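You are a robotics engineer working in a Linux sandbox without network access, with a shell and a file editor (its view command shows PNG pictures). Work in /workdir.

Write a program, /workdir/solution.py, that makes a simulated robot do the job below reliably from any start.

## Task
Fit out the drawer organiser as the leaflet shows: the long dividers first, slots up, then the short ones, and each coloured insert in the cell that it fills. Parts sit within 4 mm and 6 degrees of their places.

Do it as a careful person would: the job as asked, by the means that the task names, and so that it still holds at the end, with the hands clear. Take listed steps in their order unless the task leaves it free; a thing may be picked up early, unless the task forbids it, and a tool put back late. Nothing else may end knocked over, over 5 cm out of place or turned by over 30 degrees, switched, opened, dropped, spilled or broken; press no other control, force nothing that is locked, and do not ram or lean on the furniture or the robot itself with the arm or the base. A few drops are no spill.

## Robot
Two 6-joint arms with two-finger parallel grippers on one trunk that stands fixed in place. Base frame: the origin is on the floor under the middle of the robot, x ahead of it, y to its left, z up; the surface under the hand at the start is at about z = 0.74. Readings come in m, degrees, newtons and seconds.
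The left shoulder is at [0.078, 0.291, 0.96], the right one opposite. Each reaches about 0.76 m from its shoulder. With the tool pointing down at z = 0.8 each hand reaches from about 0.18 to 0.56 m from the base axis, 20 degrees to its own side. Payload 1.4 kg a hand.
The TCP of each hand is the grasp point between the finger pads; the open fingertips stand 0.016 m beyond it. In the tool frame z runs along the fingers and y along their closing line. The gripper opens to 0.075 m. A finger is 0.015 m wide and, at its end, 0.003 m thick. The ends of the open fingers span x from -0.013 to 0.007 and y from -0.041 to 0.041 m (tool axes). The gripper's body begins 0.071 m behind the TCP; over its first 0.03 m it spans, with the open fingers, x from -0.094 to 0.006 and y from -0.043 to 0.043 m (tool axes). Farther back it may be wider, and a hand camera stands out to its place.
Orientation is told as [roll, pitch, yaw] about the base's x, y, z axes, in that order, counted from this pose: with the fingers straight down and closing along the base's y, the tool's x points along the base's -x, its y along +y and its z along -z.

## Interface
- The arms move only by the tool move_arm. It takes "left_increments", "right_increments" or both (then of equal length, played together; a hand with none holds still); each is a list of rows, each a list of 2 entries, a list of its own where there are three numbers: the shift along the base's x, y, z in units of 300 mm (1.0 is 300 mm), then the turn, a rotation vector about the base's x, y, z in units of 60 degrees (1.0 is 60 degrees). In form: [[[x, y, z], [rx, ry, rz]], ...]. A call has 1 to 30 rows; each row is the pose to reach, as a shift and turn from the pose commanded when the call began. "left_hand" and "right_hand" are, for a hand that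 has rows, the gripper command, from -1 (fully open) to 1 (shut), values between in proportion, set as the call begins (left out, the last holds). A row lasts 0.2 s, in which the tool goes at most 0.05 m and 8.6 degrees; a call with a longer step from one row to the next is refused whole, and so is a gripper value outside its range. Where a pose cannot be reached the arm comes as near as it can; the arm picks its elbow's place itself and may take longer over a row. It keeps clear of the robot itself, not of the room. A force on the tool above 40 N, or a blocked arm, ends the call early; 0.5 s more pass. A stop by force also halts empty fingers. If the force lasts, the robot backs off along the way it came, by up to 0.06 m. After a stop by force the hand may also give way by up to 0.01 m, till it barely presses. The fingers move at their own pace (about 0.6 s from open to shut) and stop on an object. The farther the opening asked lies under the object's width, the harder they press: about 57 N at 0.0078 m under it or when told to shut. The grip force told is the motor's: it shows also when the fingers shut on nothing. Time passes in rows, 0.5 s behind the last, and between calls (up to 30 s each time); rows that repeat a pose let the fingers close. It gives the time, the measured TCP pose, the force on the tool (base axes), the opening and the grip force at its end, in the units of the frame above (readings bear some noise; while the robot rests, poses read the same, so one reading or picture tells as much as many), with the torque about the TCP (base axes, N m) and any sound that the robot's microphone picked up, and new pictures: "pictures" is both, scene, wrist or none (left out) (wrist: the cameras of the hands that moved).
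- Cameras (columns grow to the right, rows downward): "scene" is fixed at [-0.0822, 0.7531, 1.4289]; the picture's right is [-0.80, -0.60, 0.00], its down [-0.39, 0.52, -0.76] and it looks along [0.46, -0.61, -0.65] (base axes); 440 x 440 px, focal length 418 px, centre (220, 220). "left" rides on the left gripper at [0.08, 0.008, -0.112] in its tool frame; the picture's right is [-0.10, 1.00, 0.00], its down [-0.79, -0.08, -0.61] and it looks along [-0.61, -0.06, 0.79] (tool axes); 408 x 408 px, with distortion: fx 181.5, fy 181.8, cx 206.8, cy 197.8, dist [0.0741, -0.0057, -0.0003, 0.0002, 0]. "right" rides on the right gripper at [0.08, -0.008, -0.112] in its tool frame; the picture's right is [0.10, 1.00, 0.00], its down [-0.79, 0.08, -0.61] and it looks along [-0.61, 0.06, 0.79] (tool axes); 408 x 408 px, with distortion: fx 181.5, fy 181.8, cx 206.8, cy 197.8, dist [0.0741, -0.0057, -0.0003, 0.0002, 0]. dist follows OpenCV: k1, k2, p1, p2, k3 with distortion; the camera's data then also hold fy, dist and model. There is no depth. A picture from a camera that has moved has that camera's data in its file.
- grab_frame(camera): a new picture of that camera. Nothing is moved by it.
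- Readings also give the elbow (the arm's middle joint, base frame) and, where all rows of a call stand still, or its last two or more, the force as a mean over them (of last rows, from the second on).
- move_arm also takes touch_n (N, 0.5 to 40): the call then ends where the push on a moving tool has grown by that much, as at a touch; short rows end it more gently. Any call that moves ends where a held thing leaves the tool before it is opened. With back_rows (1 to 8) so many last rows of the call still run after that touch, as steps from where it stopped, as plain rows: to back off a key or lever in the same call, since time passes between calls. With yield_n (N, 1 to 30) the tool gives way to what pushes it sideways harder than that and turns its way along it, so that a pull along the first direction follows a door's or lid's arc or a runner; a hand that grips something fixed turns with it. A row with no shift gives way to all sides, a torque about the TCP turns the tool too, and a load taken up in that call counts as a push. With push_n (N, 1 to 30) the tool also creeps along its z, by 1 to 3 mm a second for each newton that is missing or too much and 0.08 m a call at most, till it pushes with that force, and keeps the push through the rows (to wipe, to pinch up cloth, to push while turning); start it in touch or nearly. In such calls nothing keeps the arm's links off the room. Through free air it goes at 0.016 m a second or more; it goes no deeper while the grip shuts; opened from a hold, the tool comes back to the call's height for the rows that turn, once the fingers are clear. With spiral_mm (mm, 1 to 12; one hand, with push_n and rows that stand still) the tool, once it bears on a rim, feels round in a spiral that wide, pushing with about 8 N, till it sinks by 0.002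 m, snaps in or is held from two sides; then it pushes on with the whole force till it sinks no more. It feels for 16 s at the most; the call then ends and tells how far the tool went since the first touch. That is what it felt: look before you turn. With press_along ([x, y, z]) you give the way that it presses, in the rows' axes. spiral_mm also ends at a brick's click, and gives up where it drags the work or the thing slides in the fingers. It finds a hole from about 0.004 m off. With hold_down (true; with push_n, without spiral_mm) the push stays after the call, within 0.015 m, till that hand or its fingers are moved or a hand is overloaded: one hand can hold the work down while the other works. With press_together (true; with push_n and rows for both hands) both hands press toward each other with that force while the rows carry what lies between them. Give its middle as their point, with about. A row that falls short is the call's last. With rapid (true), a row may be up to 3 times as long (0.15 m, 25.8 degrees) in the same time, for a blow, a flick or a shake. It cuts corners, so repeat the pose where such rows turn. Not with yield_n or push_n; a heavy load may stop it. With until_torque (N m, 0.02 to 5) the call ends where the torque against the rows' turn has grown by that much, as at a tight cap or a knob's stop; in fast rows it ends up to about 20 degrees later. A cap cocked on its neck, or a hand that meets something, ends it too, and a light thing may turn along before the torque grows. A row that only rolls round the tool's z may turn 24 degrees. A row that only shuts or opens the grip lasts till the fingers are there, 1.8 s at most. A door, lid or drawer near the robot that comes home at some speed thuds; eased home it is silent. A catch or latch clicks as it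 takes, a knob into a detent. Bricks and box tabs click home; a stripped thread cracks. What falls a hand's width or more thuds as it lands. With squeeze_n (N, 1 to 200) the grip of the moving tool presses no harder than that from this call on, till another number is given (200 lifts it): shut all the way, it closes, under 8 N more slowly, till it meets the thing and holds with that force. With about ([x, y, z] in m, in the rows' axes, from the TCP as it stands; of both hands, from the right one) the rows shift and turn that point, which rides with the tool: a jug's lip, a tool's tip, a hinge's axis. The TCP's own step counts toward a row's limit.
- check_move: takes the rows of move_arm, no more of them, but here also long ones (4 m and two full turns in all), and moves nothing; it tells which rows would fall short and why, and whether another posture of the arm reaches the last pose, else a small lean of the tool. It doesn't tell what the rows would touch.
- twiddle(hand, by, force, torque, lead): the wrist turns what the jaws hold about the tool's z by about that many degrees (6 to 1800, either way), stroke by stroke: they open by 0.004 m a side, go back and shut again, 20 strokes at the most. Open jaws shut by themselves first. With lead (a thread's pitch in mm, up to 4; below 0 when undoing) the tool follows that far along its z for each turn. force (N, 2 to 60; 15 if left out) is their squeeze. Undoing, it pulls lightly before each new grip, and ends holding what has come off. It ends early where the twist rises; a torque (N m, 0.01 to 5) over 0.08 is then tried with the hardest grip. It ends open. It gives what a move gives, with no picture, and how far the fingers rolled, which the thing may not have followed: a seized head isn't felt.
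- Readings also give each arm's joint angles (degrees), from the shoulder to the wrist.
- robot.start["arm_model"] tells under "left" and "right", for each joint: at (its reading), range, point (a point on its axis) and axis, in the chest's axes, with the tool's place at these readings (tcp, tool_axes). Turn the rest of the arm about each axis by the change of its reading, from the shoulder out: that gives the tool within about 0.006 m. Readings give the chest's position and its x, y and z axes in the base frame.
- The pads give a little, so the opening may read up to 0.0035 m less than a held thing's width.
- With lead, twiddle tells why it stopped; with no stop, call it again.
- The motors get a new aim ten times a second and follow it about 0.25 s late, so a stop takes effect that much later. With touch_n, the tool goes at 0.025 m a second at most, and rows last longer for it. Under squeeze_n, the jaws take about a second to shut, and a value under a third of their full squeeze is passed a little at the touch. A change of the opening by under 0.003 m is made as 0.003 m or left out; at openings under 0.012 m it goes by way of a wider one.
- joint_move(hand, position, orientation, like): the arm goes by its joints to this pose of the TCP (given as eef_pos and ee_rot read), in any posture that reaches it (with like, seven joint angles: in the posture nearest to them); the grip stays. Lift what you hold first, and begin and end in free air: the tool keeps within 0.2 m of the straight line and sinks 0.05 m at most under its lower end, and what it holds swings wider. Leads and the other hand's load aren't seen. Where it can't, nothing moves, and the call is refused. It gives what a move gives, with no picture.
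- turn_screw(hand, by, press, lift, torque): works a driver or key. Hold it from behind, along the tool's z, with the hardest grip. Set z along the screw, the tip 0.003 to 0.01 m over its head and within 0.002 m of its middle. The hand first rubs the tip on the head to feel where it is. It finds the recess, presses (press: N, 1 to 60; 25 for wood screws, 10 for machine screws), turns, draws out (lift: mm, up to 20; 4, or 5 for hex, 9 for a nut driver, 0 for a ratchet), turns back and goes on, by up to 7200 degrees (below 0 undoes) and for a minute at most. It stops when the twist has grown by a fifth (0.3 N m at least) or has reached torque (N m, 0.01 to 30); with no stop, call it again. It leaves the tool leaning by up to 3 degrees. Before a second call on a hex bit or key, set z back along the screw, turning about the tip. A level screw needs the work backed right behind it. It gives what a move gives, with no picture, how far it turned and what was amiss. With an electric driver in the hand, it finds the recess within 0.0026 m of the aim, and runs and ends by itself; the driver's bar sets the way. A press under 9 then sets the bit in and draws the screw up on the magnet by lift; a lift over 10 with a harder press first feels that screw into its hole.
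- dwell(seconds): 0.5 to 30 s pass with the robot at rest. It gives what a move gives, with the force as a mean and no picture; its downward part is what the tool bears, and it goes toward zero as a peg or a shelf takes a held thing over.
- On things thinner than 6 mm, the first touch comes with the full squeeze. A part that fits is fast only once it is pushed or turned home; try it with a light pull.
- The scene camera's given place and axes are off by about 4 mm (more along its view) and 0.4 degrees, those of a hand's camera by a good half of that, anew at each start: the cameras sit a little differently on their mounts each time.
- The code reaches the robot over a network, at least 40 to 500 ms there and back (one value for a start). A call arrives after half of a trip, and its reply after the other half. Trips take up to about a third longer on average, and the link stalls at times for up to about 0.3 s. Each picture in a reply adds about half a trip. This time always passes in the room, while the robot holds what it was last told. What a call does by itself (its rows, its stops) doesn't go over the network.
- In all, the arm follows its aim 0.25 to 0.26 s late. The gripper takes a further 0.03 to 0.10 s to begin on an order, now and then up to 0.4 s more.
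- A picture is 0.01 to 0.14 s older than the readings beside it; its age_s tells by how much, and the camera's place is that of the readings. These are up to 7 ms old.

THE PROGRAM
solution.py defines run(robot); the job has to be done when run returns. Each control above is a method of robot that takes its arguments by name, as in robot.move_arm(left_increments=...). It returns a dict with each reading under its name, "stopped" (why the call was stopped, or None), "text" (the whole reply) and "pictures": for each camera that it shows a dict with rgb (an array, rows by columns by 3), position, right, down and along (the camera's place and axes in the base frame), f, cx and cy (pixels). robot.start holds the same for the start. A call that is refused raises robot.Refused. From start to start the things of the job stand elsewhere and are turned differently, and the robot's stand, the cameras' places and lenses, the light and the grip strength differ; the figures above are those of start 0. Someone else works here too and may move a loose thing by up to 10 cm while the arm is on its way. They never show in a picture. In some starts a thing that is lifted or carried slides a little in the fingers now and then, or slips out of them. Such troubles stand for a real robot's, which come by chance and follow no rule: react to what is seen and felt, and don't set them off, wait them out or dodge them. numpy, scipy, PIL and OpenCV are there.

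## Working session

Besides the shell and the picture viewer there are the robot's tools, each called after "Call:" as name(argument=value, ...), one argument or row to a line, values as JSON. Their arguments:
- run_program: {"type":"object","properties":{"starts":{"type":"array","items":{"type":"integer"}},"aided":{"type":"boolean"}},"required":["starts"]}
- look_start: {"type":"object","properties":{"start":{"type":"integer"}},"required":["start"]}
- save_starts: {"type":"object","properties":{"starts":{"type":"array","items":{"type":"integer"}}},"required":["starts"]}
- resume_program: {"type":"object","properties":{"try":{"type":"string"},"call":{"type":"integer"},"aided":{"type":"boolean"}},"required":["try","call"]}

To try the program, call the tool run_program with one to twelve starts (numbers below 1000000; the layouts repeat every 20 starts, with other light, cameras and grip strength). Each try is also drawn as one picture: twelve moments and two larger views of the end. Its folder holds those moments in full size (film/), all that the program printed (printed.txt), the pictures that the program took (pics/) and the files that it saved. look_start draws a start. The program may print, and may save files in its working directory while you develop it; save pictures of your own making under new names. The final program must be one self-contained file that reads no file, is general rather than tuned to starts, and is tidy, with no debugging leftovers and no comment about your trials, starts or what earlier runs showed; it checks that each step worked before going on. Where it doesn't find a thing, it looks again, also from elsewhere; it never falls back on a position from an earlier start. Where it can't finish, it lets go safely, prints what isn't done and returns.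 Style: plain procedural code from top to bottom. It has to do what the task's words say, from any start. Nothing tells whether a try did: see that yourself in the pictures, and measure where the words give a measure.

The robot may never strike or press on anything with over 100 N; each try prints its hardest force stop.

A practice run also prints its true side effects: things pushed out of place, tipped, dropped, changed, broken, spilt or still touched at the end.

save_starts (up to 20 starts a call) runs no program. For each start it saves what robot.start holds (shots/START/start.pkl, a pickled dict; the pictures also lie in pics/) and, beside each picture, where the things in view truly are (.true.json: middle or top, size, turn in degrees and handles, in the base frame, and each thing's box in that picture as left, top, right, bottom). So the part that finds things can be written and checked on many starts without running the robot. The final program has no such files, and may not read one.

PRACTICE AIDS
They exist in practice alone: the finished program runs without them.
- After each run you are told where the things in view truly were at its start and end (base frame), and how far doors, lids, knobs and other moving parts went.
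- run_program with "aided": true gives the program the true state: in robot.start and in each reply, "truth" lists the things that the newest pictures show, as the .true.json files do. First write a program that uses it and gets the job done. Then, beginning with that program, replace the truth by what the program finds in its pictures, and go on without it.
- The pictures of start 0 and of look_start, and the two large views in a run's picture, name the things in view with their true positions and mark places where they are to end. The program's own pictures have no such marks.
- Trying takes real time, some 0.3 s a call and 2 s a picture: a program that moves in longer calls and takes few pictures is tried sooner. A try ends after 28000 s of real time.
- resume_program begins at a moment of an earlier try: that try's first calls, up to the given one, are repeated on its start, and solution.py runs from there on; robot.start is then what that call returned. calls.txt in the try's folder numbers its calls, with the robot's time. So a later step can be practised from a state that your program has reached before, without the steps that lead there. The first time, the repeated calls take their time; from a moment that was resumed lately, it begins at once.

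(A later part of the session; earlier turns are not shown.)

View /workdir/v/scenes0.png

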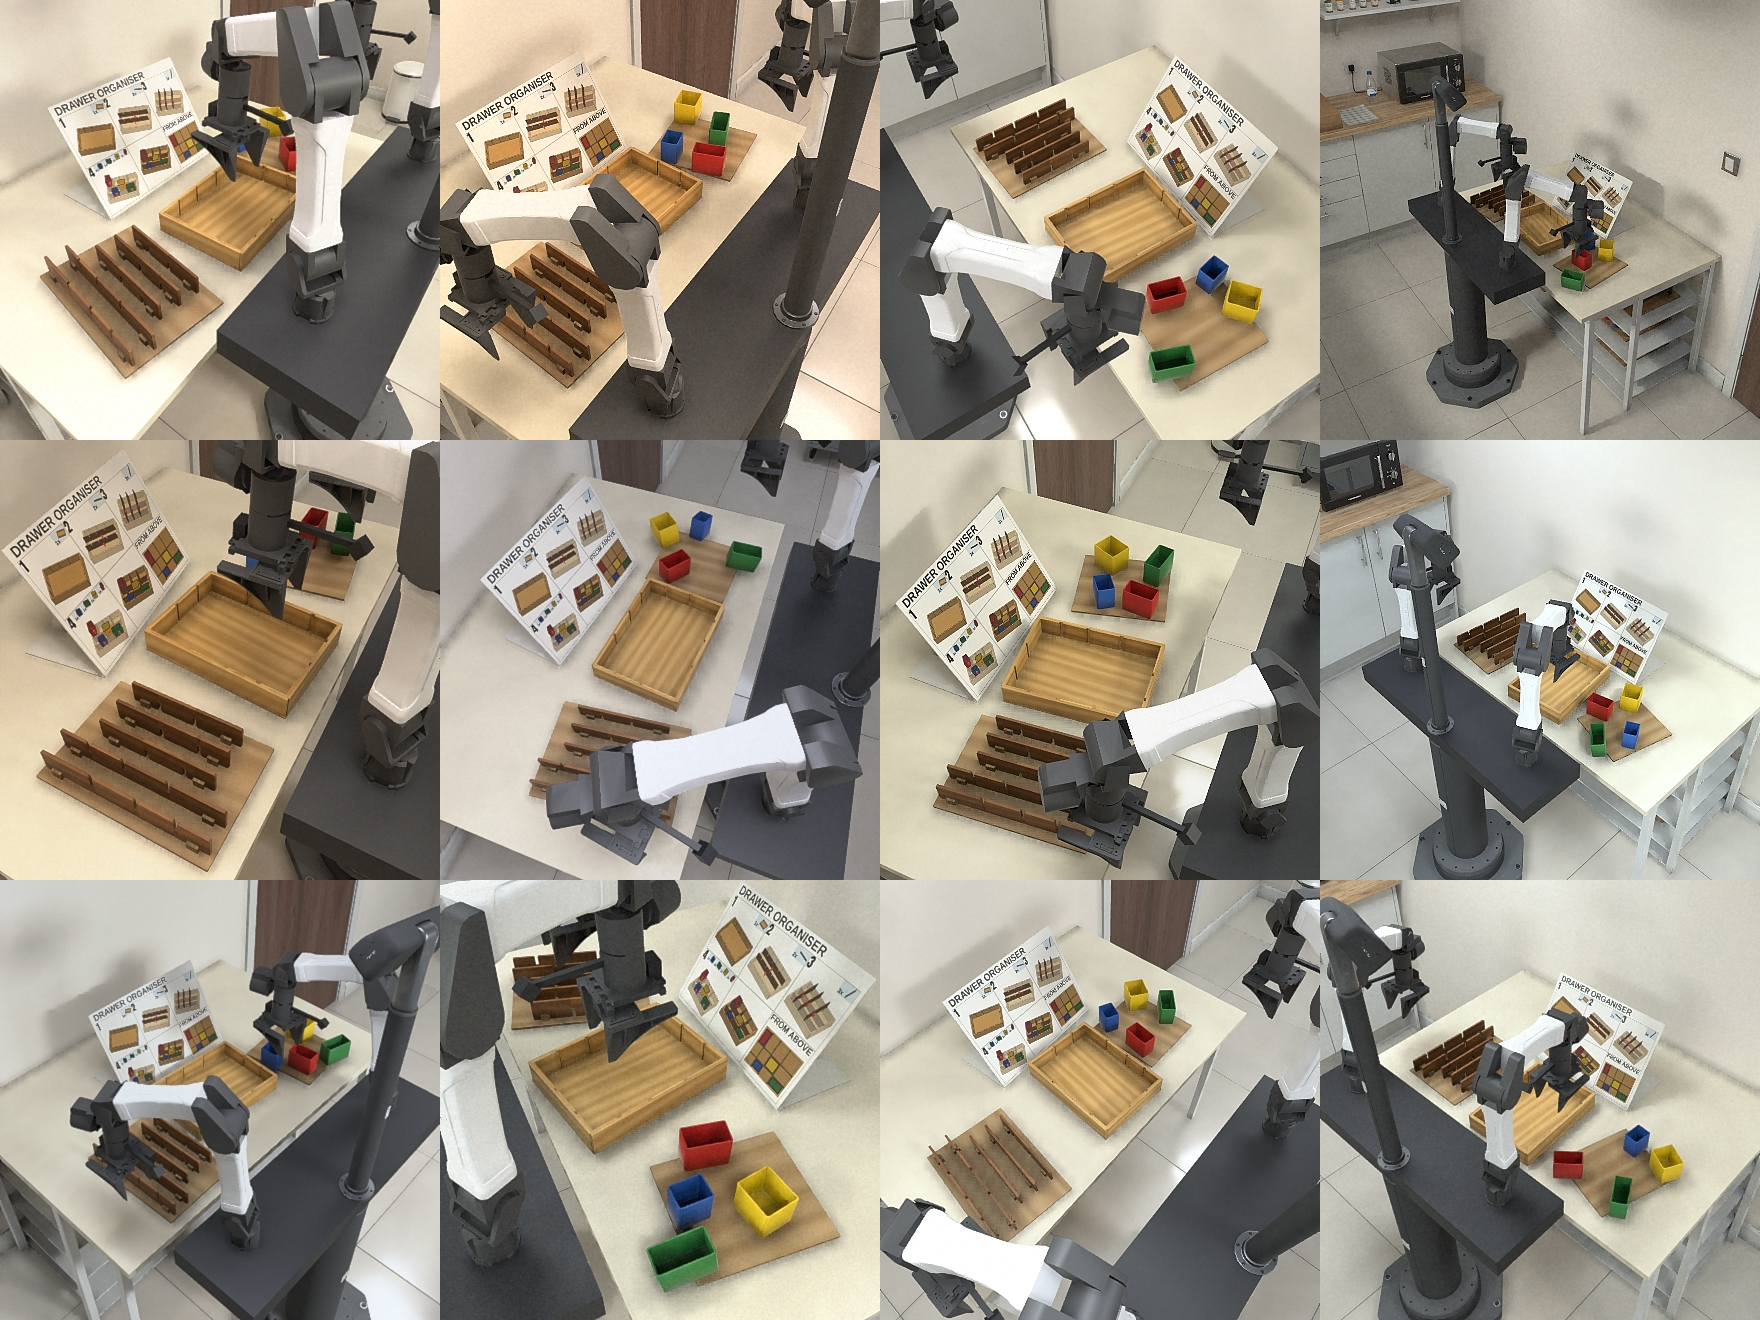

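```bash
cd /workdir; tail -n +151 all_truth.txt; python3 -c "
import cv2,numpy as np
im=cv2.imread('shots/4/pics/000_scene.png'); cv2.imwrite('v/a.png',cv2.resize(im,None,fx=3.5,fy=3.5,interpolation=cv2.INTER_CUBIC))
im=cv2.imread('shots/9/pics/000_scene.png'); cv2.imwrite('v/b.png',cv2.resize(im,None,fx=3.5,fy=3.5,interpolation=cv2.INTER_CUBIC))
"
```

```text
    yellow insert [0.498, -0.529, 0.783] [0.076, 0.066, 0.068] 62.0  
    green insert [0.317, -0.504, 0.783] [0.093, 0.048, 0.068] 29.0  
    blue insert [0.51, -0.416, 0.783] [0.062, 0.048, 0.068] 175.0  
    divider board [0.433, 0.235, 0.752] [0.24, 0.33, 0.025] -92.0  
    bin board [0.406, -0.419, 0.744] [0.23, 0.25, 0.009] -107.0  
START 12 [0.3162, 0.1167, 0.973] [0.2482, -0.1113, 1.0198] [-0.0484 -0.7495  1.4375] [ 0.5361  0.5944 -0.5994] 552.3 181.5 181.5
    bamboo case [0.504, -0.035, 0.769] [0.33, 0.24, 0.058] -93.0  
    long divider [0.481, 0.384, 0.774] [0.316, 0.006, 0.05] -1.0  
    long divider [0.48, 0.336, 0.774] [0.316, 0.006, 0.05] 179.0  
    short divider [0.479, 0.288, 0.774] [0.226, 0.006, 0.05] -1.0  
    short divider [0.478, 0.24, 0.774] [0.226, 0.006, 0.05] -1.0  
    short divider [0.477, 0.192, 0.774] [0.226, 0.006, 0.05] 179.0  
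    red insert [0.403, -0.299, 0.783] [0.049, 0.085, 0.068] -136.0  
    yellow insert [0.473, -0.479, 0.783] [0.076, 0.066, 0.068] 3.0  
    green insert [0.339, -0.402, 0.783] [0.093, 0.048, 0.068] 10.0  
    blue insert [0.585, -0.397, 0.78] [0.062, 0.048, 0.068] -94.0 14 
    divider board [0.479, 0.288, 0.752] [0.24, 0.33, 0.025] -91.0  
    bin board [0.442, -0.384, 0.744] [0.23, 0.25, 0.009] -87.0  
START 13 [0.3187, 0.0979, 0.9723] [0.2963, -0.1542, 1.0268] [-0.4902 -1.0681  2.0374] [ 0.4897  0.5646 -0.6644] 604.4 181.5 181.5
    bamboo case [0.478, -0.021, 0.769] [0.33, 0.24, 0.058] -87.0  
    long divider [0.419, 0.41, 0.774] [0.316, 0.006, 0.05] -2.0  
    long divider [0.418, 0.362, 0.774] [0.316, 0.006, 0.05] 178.0  
    short divider [0.416, 0.314, 0.774] [0.226, 0.006, 0.05] -2.0  
    short divider [0.415, 0.266, 0.774] [0.226, 0.006, 0.05] -2.0  
    short divider [0.414, 0.218, 0.774] [0.226, 0.006, 0.05] 178.0  
    red insert [0.296, -0.269, 0.781] [0.049, 0.085, 0.068] 18.0 12 
    yellow insert [0.477, -0.391, 0.783] [0.076, 0.066, 0.068] -58.0  
    green insert [0.342, -0.448, 0.783] [0.093, 0.048, 0.068] 100.0  
    blue insert [0.453, -0.255, 0.783] [0.062, 0.048, 0.068] 100.0  
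    divider board [0.416, 0.314, 0.752] [0.24, 0.33, 0.025] -92.0  
    bin board [0.428, -0.351, 0.744] [0.23, 0.25, 0.009] -94.0  
    leaflet [0.725, -0.036, 0.873] [0.42, 0.193, 0.265] -89.0  
START 14 [0.2258, 0.5043, 0.9694] [0.2885, -0.4202, 0.965] [0.2283 0.7438 1.5805] [ 0.2029 -0.5968 -0.7763] 451.7 181.5 181.5
    bamboo case [0.534, 0.069, 0.769] [0.33, 0.24, 0.058] -92.0  
    long divider [0.482, 0.508, 0.774] [0.316, 0.006, 0.05] 0.0  
    long divider [0.482, 0.46, 0.774] [0.316, 0.006, 0.05] 180.0  
    short divider [0.481, 0.412, 0.774] [0.226, 0.006, 0.05] 0.0  
    short divider [0.481, 0.364, 0.774] [0.226, 0.006, 0.05] 0.0  
    short divider [0.481, 0.316, 0.774] [0.226, 0.006, 0.05] 180.0  
    red insert [0.401, -0.168, 0.783] [0.049, 0.085, 0.068] 22.0  
    yellow insert [0.578, -0.376, 0.782] [0.076, 0.066, 0.068] -119.0 10 
    green insert [0.651, -0.163, 0.781] [0.093, 0.048, 0.068] -162.0 8 
    blue insert [0.494, -0.158, 0.783] [0.062, 0.048, 0.068] 174.0  
    divider board [0.481, 0.412, 0.752] [0.24, 0.33, 0.025] -90.0  
    bin board [0.503, -0.242, 0.744] [0.23, 0.25, 0.009] -96.0  
START 15 [0.2718, 0.4512, 0.9913] [0.2529, -0.478, 1.0178] [ 0.2377 -0.9961  1.8468] [ 0.1764  0.6705 -0.7207] 604.4 181.5 181.5
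    bamboo case [0.507, -0.033, 0.769] [0.33, 0.24, 0.058] -82.0  
    long divider [0.532, 0.398, 0.774] [0.316, 0.006, 0.05] 1.0  
    long divider [0.533, 0.35, 0.774] [0.316, 0.006, 0.05] -179.0  
    short divider [0.534, 0.302, 0.774] [0.226, 0.006, 0.05] 1.0  
    short divider [0.535, 0.254, 0.774] [0.226, 0.006, 0.05] 1.0  
    short divider [0.536, 0.206, 0.774] [0.226, 0.006, 0.05] -179.0  
    red insert [0.392, -0.291, 0.783] [0.049, 0.085, 0.068] -126.0  
    yellow insert [0.621, -0.46, 0.781] [0.076, 0.066, 0.068] -99.0 13 
    green insert [0.403, -0.44, 0.783] [0.093, 0.048, 0.068] 7.0  
    blue insert [0.557, -0.285, 0.783] [0.062, 0.048, 0.068] -30.0  
    bin board [0.499, -0.371, 0.744] [0.23, 0.25, 0.009] -102.0  
    divider board [0.534, 0.302, 0.752] [0.24, 0.33, 0.025] -89.0  
START 16 [0.2984, 0.4054, 0.9676] [0.3035, -0.2523, 0.9707] [ 0.2485 -0.8885  1.5219] [ 0.2297  0.6993 -0.6769] 471.9 181.5 181.5
    bamboo case [0.451, -0.124, 0.769] [0.33, 0.24, 0.058] -88.0  
    long divider [0.455, 0.302, 0.774] [0.316, 0.006, 0.05] -2.0  
    long divider [0.454, 0.254, 0.774] [0.316, 0.006, 0.05] 178.0  
    short divider [0.453, 0.206, 0.774] [0.226, 0.006, 0.05] -2.0  
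    short divider [0.451, 0.158, 0.774] [0.226, 0.006, 0.05] -2.0  
    short divider [0.45, 0.11, 0.774] [0.226, 0.006, 0.05] 178.0  
    red insert [0.467, -0.395, 0.783] [0.049, 0.085, 0.068] -41.0  
    yellow insert [0.557, -0.565, 0.783] [0.076, 0.066, 0.068] 138.0  
    green insert [0.442, -0.518, 0.783] [0.093, 0.048, 0.068] -125.0  
    blue insert [0.589, -0.369, 0.783] [0.062, 0.048, 0.068] 25.0  
    divider board [0.453, 0.206, 0.752] [0.24, 0.33, 0.025] -92.0  
    bin board [0.469, -0.45, 0.744] [0.23, 0.25, 0.009] -100.0  
START 17 [0.3463, 0.1937, 0.9714] [0.2885, -0.419, 0.969] [0.0968 1.1483 1.5677] [ 0.3443 -0.7409 -0.5766] 604.4 181.5 181.5
    bamboo case [0.574, 0.077, 0.769] [0.33, 0.24, 0.058] -91.0  
    long divider [0.504, 0.502, 0.774] [0.316, 0.006, 0.05] 3.0  
    long divider [0.506, 0.454, 0.774] [0.316, 0.006, 0.05] -177.0  
    short divider [0.508, 0.406, 0.774] [0.226, 0.006, 0.05] 3.0  
    short divider [0.51, 0.358, 0.774] [0.226, 0.006, 0.05] 3.0  
    short divider [0.513, 0.31, 0.774] [0.226, 0.006, 0.05] -177.0  
    red insert [0.409, -0.159, 0.783] [0.049, 0.085, 0.068] 113.0  
    yellow insert [0.632, -0.328, 0.783] [0.076, 0.066, 0.068] -160.0  
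    green insert [0.611, -0.174, 0.783] [0.093, 0.048, 0.068] -157.0  
    blue insert [0.542, -0.334, 0.783] [0.062, 0.048, 0.068] 100.0  
    divider board [0.508, 0.406, 0.752] [0.24, 0.33, 0.025] -87.0  
    bin board [0.503, -0.245, 0.744] [0.23, 0.25, 0.009] -80.0  
START 18 [0.3062, 0.1326, 0.9718] [0.3046, -0.1363, 1.0155] [-0.7927  0.7961  1.9753] [ 0.6466 -0.4244 -0.6338] 604.4 181.5 181.5
    bamboo case [0.426, 0.031, 0.769] [0.33, 0.24, 0.058] -90.0  
    long divider [0.428, 0.456, 0.774] [0.316, 0.006, 0.05] -3.0  
    long divider [0.425, 0.408, 0.774] [0.316, 0.006, 0.05] 177.0  
    short divider [0.422, 0.36, 0.774] [0.226, 0.006, 0.05] -3.0  
    short divider [0.419, 0.312, 0.774] [0.226, 0.006, 0.05] -3.0  
    short divider [0.416, 0.264, 0.774] [0.226, 0.006, 0.05] 177.0  
    red insert [0.321, -0.243, 0.783] [0.049, 0.085, 0.068] -93.0  
    yellow insert [0.474, -0.349, 0.783] [0.076, 0.066, 0.068] -111.0  
    green insert [0.296, -0.431, 0.781] [0.093, 0.048, 0.068] -107.0 9 
    blue insert [0.485, -0.222, 0.783] [0.062, 0.048, 0.068] -31.0  
    bin board [0.377, -0.306, 0.744] [0.23, 0.25, 0.009] -93.0  
    divider board [0.422, 0.36, 0.752] [0.24, 0.33, 0.025] -93.0  
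    leaflet [0.687, -0.011, 0.873] [0.42, 0.193, 0.265] -82.0  
START 19 [0.2727, 0.4461, 0.9702] [0.3374, -0.2, 0.9726] [-0.2342  0.6558  1.823 ] [ 0.4387 -0.4887 -0.7541] 604.4 181.5 181.5
    bamboo case [0.498, -0.037, 0.769] [0.33, 0.24, 0.058] 81.0  
    long divider [0.451, 0.401, 0.774] [0.316, 0.006, 0.05] 6.0  
    long divider [0.456, 0.353, 0.774] [0.316, 0.006, 0.05] -174.0  
    short divider [0.461, 0.306, 0.774] [0.226, 0.006, 0.05] 6.0  
    short divider [0.466, 0.258, 0.774] [0.226, 0.006, 0.05] 6.0  
    short divider [0.471, 0.21, 0.774] [0.226, 0.006, 0.05] -174.0  
    red insert [0.454, -0.288, 0.783] [0.049, 0.085, 0.068] 172.0  
    yellow insert [0.565, -0.428, 0.783] [0.076, 0.066, 0.068] -160.0  
    green insert [0.402, -0.489, 0.782] [0.093, 0.048, 0.068] -44.0 10 
    blue insert [0.549, -0.313, 0.783] [0.062, 0.048, 0.068] -117.0  
    bin board [0.455, -0.369, 0.744] [0.23, 0.25, 0.009] -94.0  
    divider board [0.461, 0.306, 0.752] [0.24, 0.33, 0.025] -84.0  
```

View /workdir/v/scenes1.png

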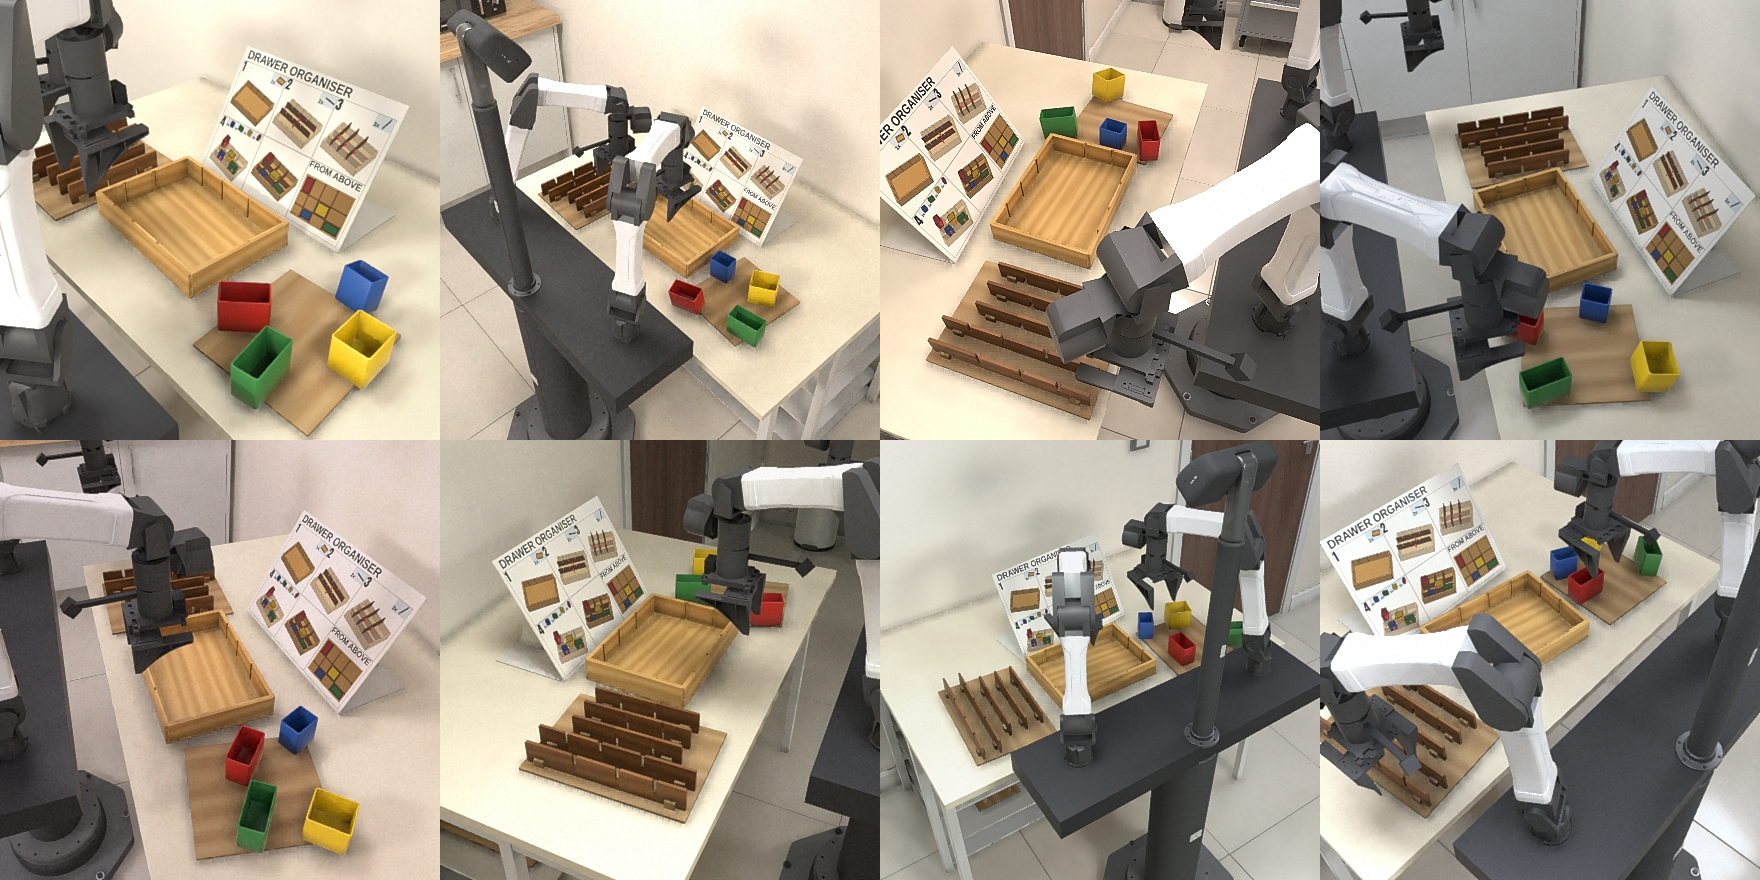

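View /workdir/v/a.png

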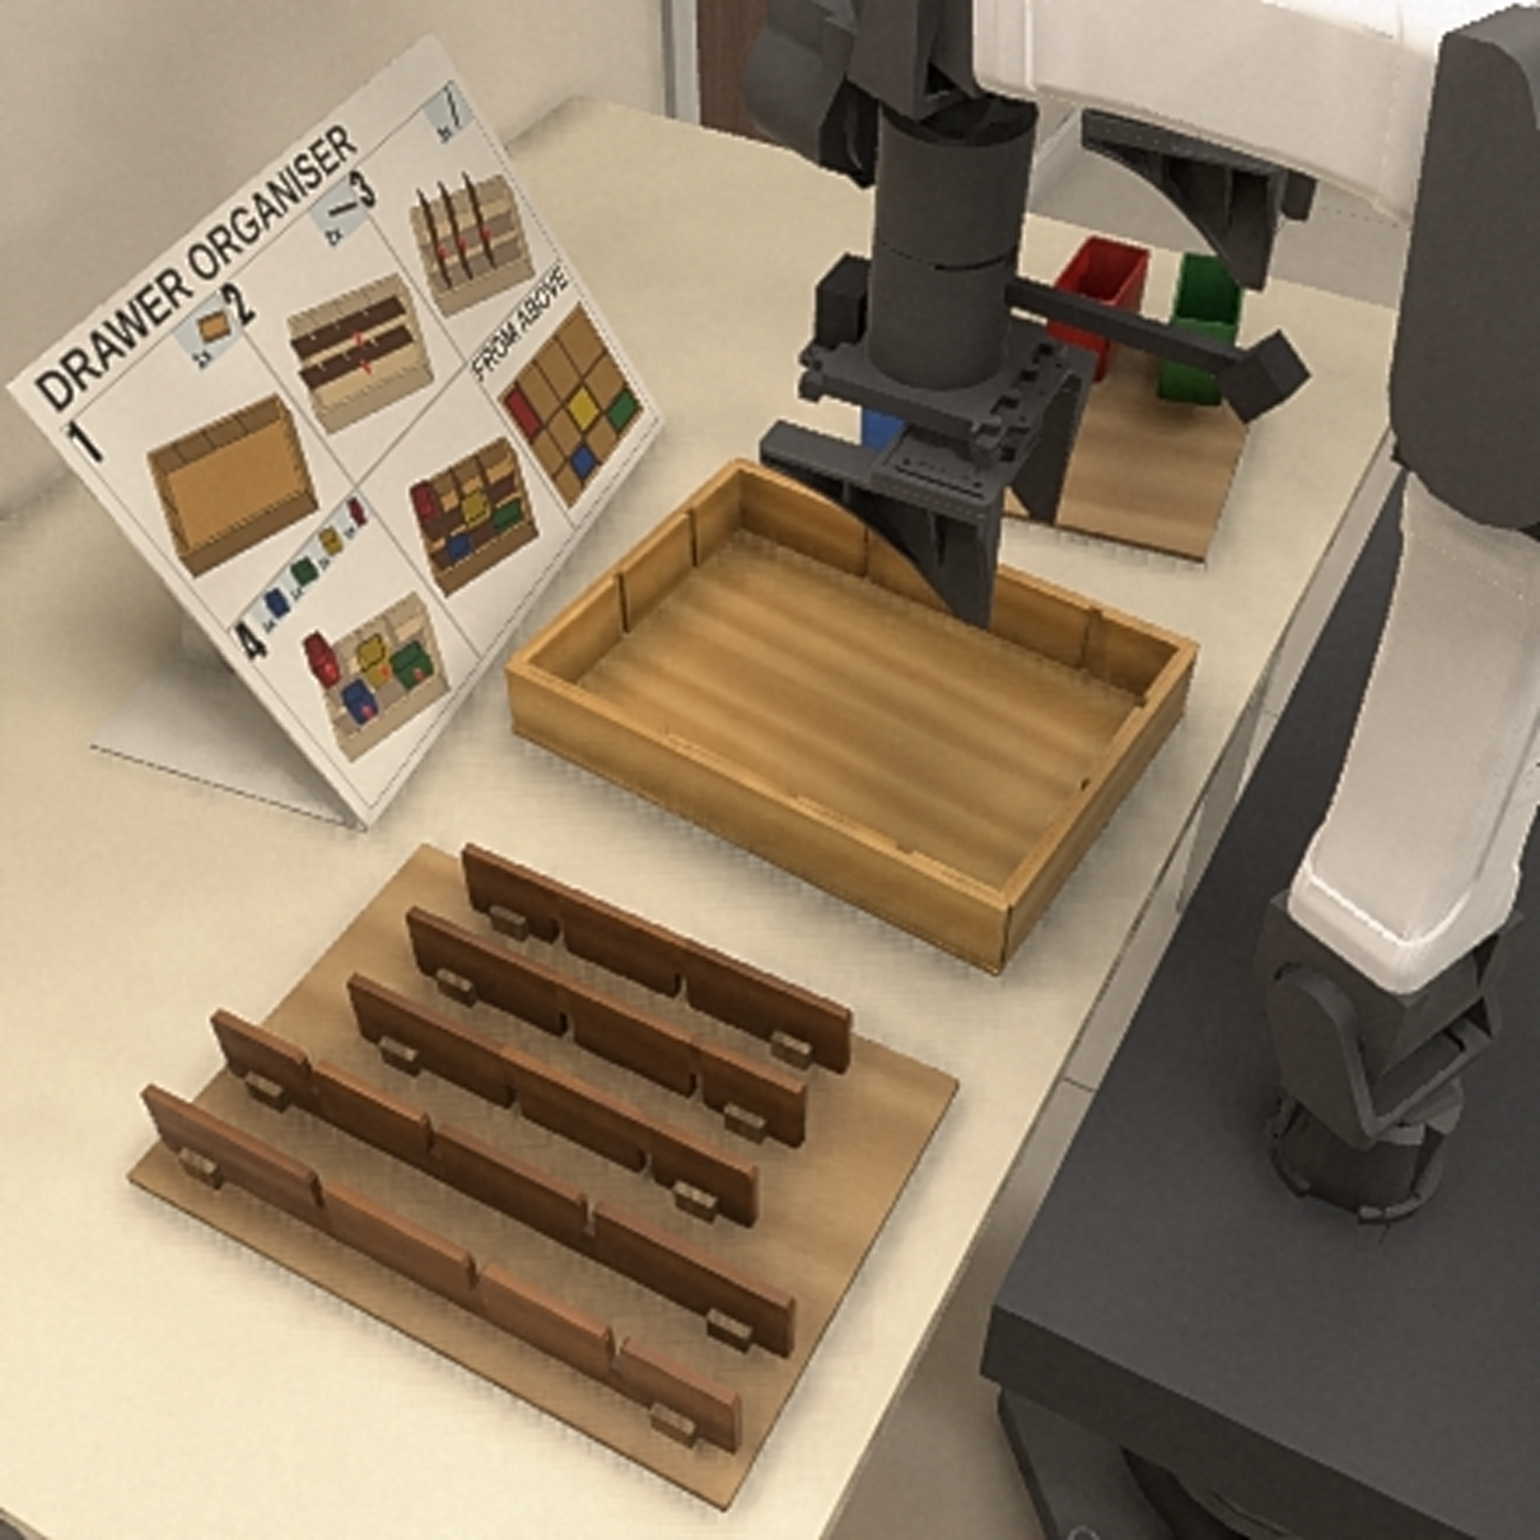

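```bash
cd /workdir
cat > explib.py <<'EOF'
import numpy as np, pickle
from scipy.spatial.transform import Rotation as Rot
R0=np.diag([-1.,1,-1])
def Rof(rpy): return Rot.from_euler('xyz',rpy,degrees=True).as_matrix()@R0
class Bot:
    def __init__(s,robot):
        s.r=robot; s.last=robot.start; s.log=[robot.start]
        s.cmd={h:(np.array(robot.start[h+'_eef_pos']),Rof(robot.start[h+'_ee_rot'])) for h in('left','right')}
    def go(s,h,p,rpy,grip=None,pics=None,hold=2,step=0.04,**kw):
        p0,Ra=s.cmd[h]; Rb=Rof(rpy) if np.ndim(rpy)==1 else rpy
        d=np.array(p)-p0; w=Rot.from_matrix(Rb@Ra.T).as_rotvec()
        n=int(max(1,np.ceil(np.linalg.norm(d)/step),np.ceil(np.degrees(np.linalg.norm(w))/7)))
        rows=[[list(d*min(1,(i+1)/n)/.3),list(np.degrees(w)*min(1,(i+1)/n)/60)] for i in range(min(30,n+hold))]
        a={h+'_increments':rows}
        if grip is not None:a[h+'_hand']=grip
        if pics:a['pictures']=pics
        r=s.r.move_arm(**a,**kw); s.cmd[h]=(np.array(p,float),Rb); s.last=r
        r['cmd']=dict(s.cmd); r['hand']=h; s.log.append(r)
        print(h,'cmd',np.round(p,4),np.round(Rot.from_matrix(Rb@R0.T).as_euler('xyz',degrees=True),1),'got',r[h+'_eef_pos'],r[h+'_ee_rot'],'F',r[h+'_ft_force'],'open',r[h+'_opening'],r['stopped'])
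        return r
    def save(s,name='log.pkl'):
        pickle.dump(s.log,open(name,'wb'))
EOF
cat explib.py > solution.py; cat >> solution.py <<'EOF'
def run(robot):
    b=Bot(robot)
    T={}
    for t in robot.start['truth']: T.setdefault(t['name'],[]).append(t)
    c=np.array(T['bamboo case'][0]['centre'])
    b.go('right',[0.25,-0.45,1.0],[0,0,0])
    r=b.go('left',[c[0]+0.05,c[1],1.05],[0,20,0],pics='both'); print(r['text']); print(r.keys())
    b.go('left',[c[0]+0.0,c[1],0.95],[0,30,0],pics='wrist')
    b.go('left',[c[0]+0.05,c[1],0.90],[0,0,0],pics='wrist')
    b.go('left',[c[0]+0.05,c[1],0.83],[0,0,0],pics='wrist')
    b.go('left',[c[0]+0.05,c[1],0.90],[0,0,90],pics='wrist')
    b.go('left',[c[0]+0.05,c[1],0.90],[0,0,-90],pics='wrist')
    b.go('left',[c[0]+0.05,c[1],0.95],[0,0,0])
    b.go('left',[0.45,0.4,0.95],[0,0,0],pics='wrist')
    b.go('left',[0.40,0.4,0.95],[0,25,0],pics='wrist')
    b.go('left',[0.40,0.40,0.90],[0,0,90],pics='wrist')
    b.go('left',[0.40,0.40,0.90],[0,0,-90],pics='both')
    b.save()
EOF
```

```text
(no output)
```

Call:
run_program(
  starts=[4],
  aided=true,
)

```text
start 4: the program ran to its end; ended at 36 s after 12 calls; force stops 1, the hardest at 60 N; side effects: none; picture: runs/003_start4/film.png
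truly, at the start (base frame, m): bamboo case middle [0.402, 0.073, 0.769], turned -5.0 degrees; long divider middle [0.401, 0.493, 0.774], turned 0.0 degrees; long divider middle [0.402, 0.445, 0.774], turned -180.0 degrees; short divider middle [0.402, 0.397, 0.774], turned 0.0 degrees; short divider middle [0.402, 0.349, 0.774], turned 0.0 degrees; short divider middle [0.402, 0.301, 0.774], turned -180.0 degrees; red insert middle [0.42, -0.359, 0.783], turned 2.0 degrees; yellow insert middle [0.506, -0.316, 0.783], turned 111.0 degrees; green insert middle [0.342, -0.371, 0.783], turned 104.0 degrees; blue insert middle [0.472, -0.157, 0.783], turned 159.0 degrees; bin board middle [0.402, -0.267, 0.744], turned -83.0 degrees; divider board middle [0.402, 0.397, 0.752], turned -90.0 degrees
truly, at the end (base frame, m): bamboo case middle [0.402, 0.073, 0.769], turned -5.0 degrees; long divider middle [0.401, 0.493, 0.774], turned 0.0 degrees; long divider middle [0.402, 0.445, 0.774], turned -180.0 degrees; short divider middle [0.402, 0.397, 0.774], turned 0.0 degrees; short divider middle [0.402, 0.349, 0.774], turned 0.0 degrees; short divider middle [0.402, 0.301, 0.774], turned -180.0 degrees; red insert middle [0.42, -0.359, 0.783], turned 2.0 degrees; yellow insert middle [0.506, -0.316, 0.783], turned 111.0 degrees; green insert middle [0.342, -0.371, 0.783], turned 104.0 degrees; blue insert middle [0.472, -0.157, 0.783], turned 159.0 degrees; divider board middle [0.402, 0.397, 0.752], turned -90.0 degrees; bin board middle [0.402, -0.267, 0.744], turned -83.0 degrees
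t hand out of reach, approached as far as the arm can: row 2 (row 2: joint 4 at its end (1 is at the shoulder); short by 0.028 m and 3.0 degrees)
right_eef_pos: [0.2462, -0.4502, 1.0013]
right_ee_rot: [-0.3, 0.8, -0.1]
right_ft_force: [-3.0, 1.9, -2.7]
right_torque: [-0.05, 0.07, -0.04]
right_opening: 0.075
right_grasp_force: 0.1
right_joint angles: [-32.8, 1.2, 0.0, 98.7, 80.6, 90.6, -32.7]
right_elbow: [0.081, -0.3141, 1.2239]
left joints allow a turn about the tool's z of: [150.0, -90.0]
chest position: [0.0001, 0.0001, 0.9599]
chest axes: [[1.0, 0.0, 0.0], [0.0, 1.0, 0.0], [0.0, 0.0, 1.0]]
dict_keys(['stopped', 'text', 'time_s', 'left_eef_pos', 'left_ee_rot', 'left_ft_force', 'left_torque', 'left_opening', 'left_grasp_force', 'left_joint angles', 'left_elbow', 'left hand out of reach, approached as far as the arm can', 'right_eef_pos', 'right_ee_rot', 'right_ft_force', 'right_torque', 'right_opening', 'right_grasp_force', 'right_joint angles', 'right_elbow', "left joints allow a turn about the tool's z of", 'chest position', 'chest axes', 'truth', 'pictures', 'cmd', 'hand'])
left cmd [0.402 0.073 0.95 ] [ 0. 30.  0.] got [0.2655, 0.1612, 0.9188] [-0.6, 12.9, 0.0] F [-0.1, 1.1, 2.2] open 0.075 None
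left cmd [0.452 0.073 0.9  ] [0. 0. 0.] got [0.3127, 0.1597, 0.8633] [-0.6, -15.1, -0.1] F [4.2, -1.3, -0.4] open 0.075 None
left cmd [0.452 0.073 0.83 ] [0. 0. 0.] got [0.3151, 0.1578, 0.8151] [-1.2, -16.3, 0.1] F [1.3, -0.8, 5.3] open 0.075 stopped in row 4 (left hand): the force on the tool passed its limit at 60 N (the readings are from after the stop); the commanded pose is now the measured one
left cmd [0.452 0.073 0.9  ] [ 0.  0. 90.] got [0.3163, 0.1609, 0.8813] [-1.0, -16.4, 87.2] F [-1.4, 0.2, -0.4] open 0.075 None
left cmd [0.452 0.073 0.9  ] [  0.   0. -90.] got [0.3158, 0.1607, 0.8829] [-0.1, -16.0, -92.3] F [-3.9, 1.9, -1.0] open 0.075 None
left cmd [0.452 0.073 0.95 ] [0. 0. 0.] got [0.3143, 0.1606, 0.9273] [-1.0, -15.5, -2.7] F [0.7, 0.8, -2.2] open 0.075 None
left cmd [0.45 0.4  0.95] [0. 0. 0.] got [0.3127, 0.4874, 0.934] [-0.1, -16.4, -2.4] F [-3.2, -3.9, -1.4] open 0.075 None
left cmd [0.4  0.4  0.95] [ 0. 25.  0.] got [0.2635, 0.4863, 0.9337] [-2.2, 8.2, -2.6] F [-3.8, -2.6, -2.4] open 0.075 None
left cmd [0.4 0.4 0.9] [ 0.  0. 90.] got [0.2639, 0.4858, 0.8812] [-0.5, -15.1, 86.9] F [3.1, 2.1, 0.1] open 0.075 None
left cmd [0.4 0.4 0.9] [  0.   0. -90.] got [0.2648, 0.485, 0.8834] [-0.2, -16.0, -73.4] F [-3.3, -2.6, -0.7] open 0.075 None
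```

```bash
cd /workdir; ls runs/003_start4 runs/003_start4/pics; head -30 runs/003_start4/printed.txt; cat runs/003_start4/calls.txt | cut -c1-200
```

```text
runs/003_start4:
calls.txt
film
film.png
log.pkl
pics
printed.txt
solution.py

runs/003_start4/pics:
000_left.json
000_left.png
000_right.json
000_right.png
000_scene.json
000_scene.png
002_left.json
002_left.png
002_scene.json
002_scene.png
003_left.json
003_left.png
004_left.json
004_left.png
005_left.json
005_left.png
006_left.json
006_left.png
008_left.json
008_left.png
011_left.json
011_left.png
013_left.json
013_left.png
014_left.json
014_left.png
016_left.json
016_left.png
016_scene.json
016_scene.png
right cmd [ 0.25 -0.45  1.  ] [0. 0. 0.] got [0.2462, -0.4502, 1.0013] [-0.3, 0.8, -0.1] F [-2.3, 2.8, -1.7] open 0.075 None
left cmd [0.452 0.073 1.05 ] [ 0. 20.  0.] got [0.3141, 0.1615, 1.0137] [-0.6, 3.1, -0.1] F [-7.4, 4.0, -4.7] open 0.075 None
time_s: 3.7
left_eef_pos: [0.3141, 0.1615, 1.0137]
left_ee_rot: [-0.6, 3.1, -0.1]
left_ft_force: [-7.4, 4.0, -4.7]
left_torque: [0.01, -0.14, 0.0]
left_opening: 0.075
left_grasp_force: 0.1
left_joint angles: [24.0, 15.3, 0.0, 80.1, 87.2, 88.2, 23.9]
left_elbow: [0.1419, 0.2639, 1.2149]
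left hand out of reach, approached as far as the arm can: row 2 (row 2: joint 4 at its end (1 is at the shoulder); short by 0.028 m and 3.0 degrees)
right_eef_pos: [0.2462, -0.4502, 1.0013]
right_ee_rot: [-0.3, 0.8, -0.1]
right_ft_force: [-3.0, 1.9, -2.7]
right_torque: [-0.05, 0.07, -0.04]
right_opening: 0.075
right_grasp_force: 0.1
right_joint angles: [-32.8, 1.2, 0.0, 98.7, 80.6, 90.6, -32.7]
right_elbow: [0.081, -0.3141, 1.2239]
left joints allow a turn about the tool's z of: [150.0, -90.0]
chest position: [0.0001, 0.0001, 0.9599]
chest axes: [[1.0, 0.0, 0.0], [0.0, 1.0, 0.0], [0.0, 0.0, 1.0]]
dict_keys(['stopped', 'text', 'time_s', 'left_eef_pos', 'left_ee_rot', 'left_ft_force', 'left_torque', 'left_opening', 'left_grasp_force', 'left_joint angles', 'left_elbow', 'left hand out of reach, approached as far as the arm can', 'right_eef_pos', 'right_ee_rot', 'right_ft_force', 'right_torque', 'right_opening', 'right_grasp_force', 'right_joint angles', 'right_elbow', "left joints allow a turn about the tool's z of", 'chest position', 'chest axes', 'truth', 'pictures', 'cmd', 'hand'])
left cmd [0.402 0.073 0.95 ] [ 0. 30.  0.] got [0.2655, 0.1612, 0.9188] [-0.6, 12.9, 0.0] F [-0.1, 1.1, 2.2] open 0.075 None
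left cmd [0.452 0.073 0.9  ] [0. 0. 0.] got [0.3127, 0.1597, 0.8633] [-0.6, -15.1, -0.1] F [4.2, -1.3, -0.4] open 0.075 None
left cmd [0.452 0.073 0.83 ] [0. 0. 0.] got [0.3151, 0.1578, 0.8151] [-1.2, -16.3, 0.1] F [1.3, -0.8, 5.3] open 0.075 stopped in row 4 (left hand): the force on the tool passed its limit at 60 N (the readings are from after the stop); the commanded pose is now the measured one
left cmd [0.452 0.073 0.9  ] [ 0.  0. 90.] got [0.3163, 0.1609, 0.8813] [-1.0, -16.4, 87.2] F [-1.4, 0.2, -0.4] open 0.075 None
left cmd [0.452 0.073 0.9  ] [  0.   0. -90.] got [0.3158, 0.1607, 0.8829] [-0.1, -16.0, -92.3] F [-3.9, 1.9, -1.0] open 0.075 None
left cmd [0.452 0.073 0.95 ] [0. 0. 0.] got [0.3143, 0.1606, 0.9273] [-1.0, -15.5, -2.7] F [0.7, 0.8, -2.2] open 0.075 None
1 2.8 s move_arm
2 3.7 s move_arm
3 5.3 s move_arm
4 7.3 s move_arm
5 8.5 s move_arm
6 12.1 s move_arm
7 18.3 s move_arm
8 21.9 s move_arm
9 24.7 s move_arm
10 26.4 s move_arm
11 30.2 s move_arm
12 35.6 s move_arm
```

View /workdir/runs/003_start4/film.png

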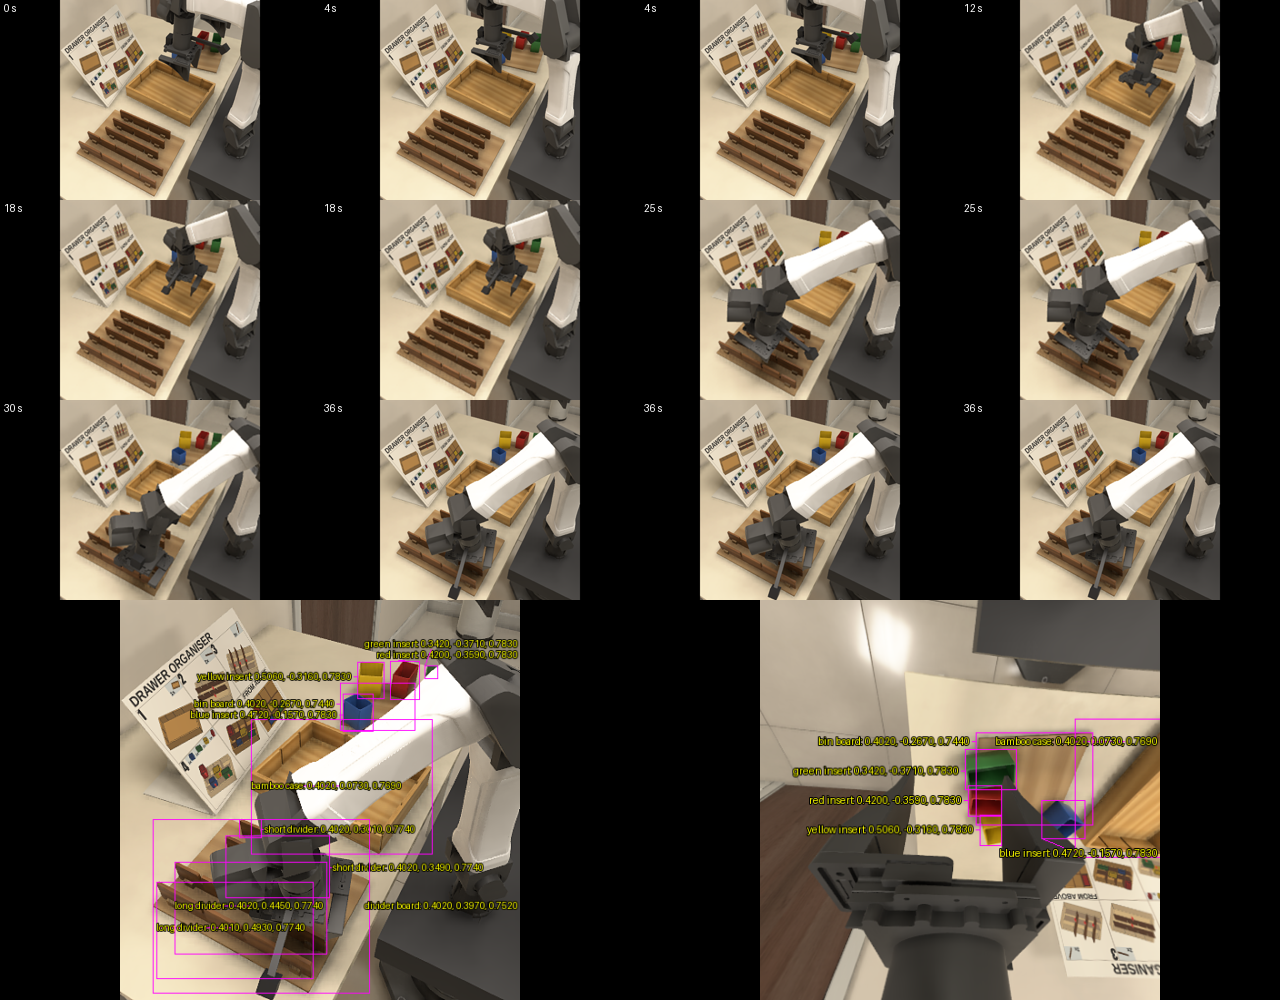

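```bash
cd /workdir; cat > mont.py <<'EOF'
import sys,cv2,numpy as np
def mont(files,out,cols=3,sc=1.4,crop=None):
    ims=[]
    for f in files:
        im=cv2.imread(f) if isinstance(f,str) else f
        if crop: im=im[crop[1]:crop[3],crop[0]:crop[2]]
        im=cv2.resize(im,None,fx=sc,fy=sc,interpolation=cv2.INTER_CUBIC)
        if isinstance(f,str): cv2.putText(im,f.split('/')[-1][:-4],(3,14),0,0.5,(255,0,255),1)
        ims.append(im)
    H=max(i.shape[0] for i in ims);W=max(i.shape[1] for i in ims)
    ims=[cv2.copyMakeBorder(i,0,H-i.shape[0],0,W-i.shape[1],0) for i in ims]
    while len(ims)%cols: ims.append(np.zeros_like(ims[0]))
    cv2.imwrite(out,np.vstack([np.hstack(ims[i:i+cols]) for i in range(0,len(ims),cols)]))
if __name__=='__main__':
    crop=None;a=sys.argv[1:]
    if a[3].startswith('c='): crop=list(map(int,a[3][2:].split(',')));a.pop(3)
    mont(a[3:],a[0],int(a[1]),float(a[2]),crop)
EOF
python3 mont.py v/a.png 3 1.3 runs/003_start4/pics/0{03,04,05,06,08,11,13,14,16}_left.png
```

```text
(no output)
```

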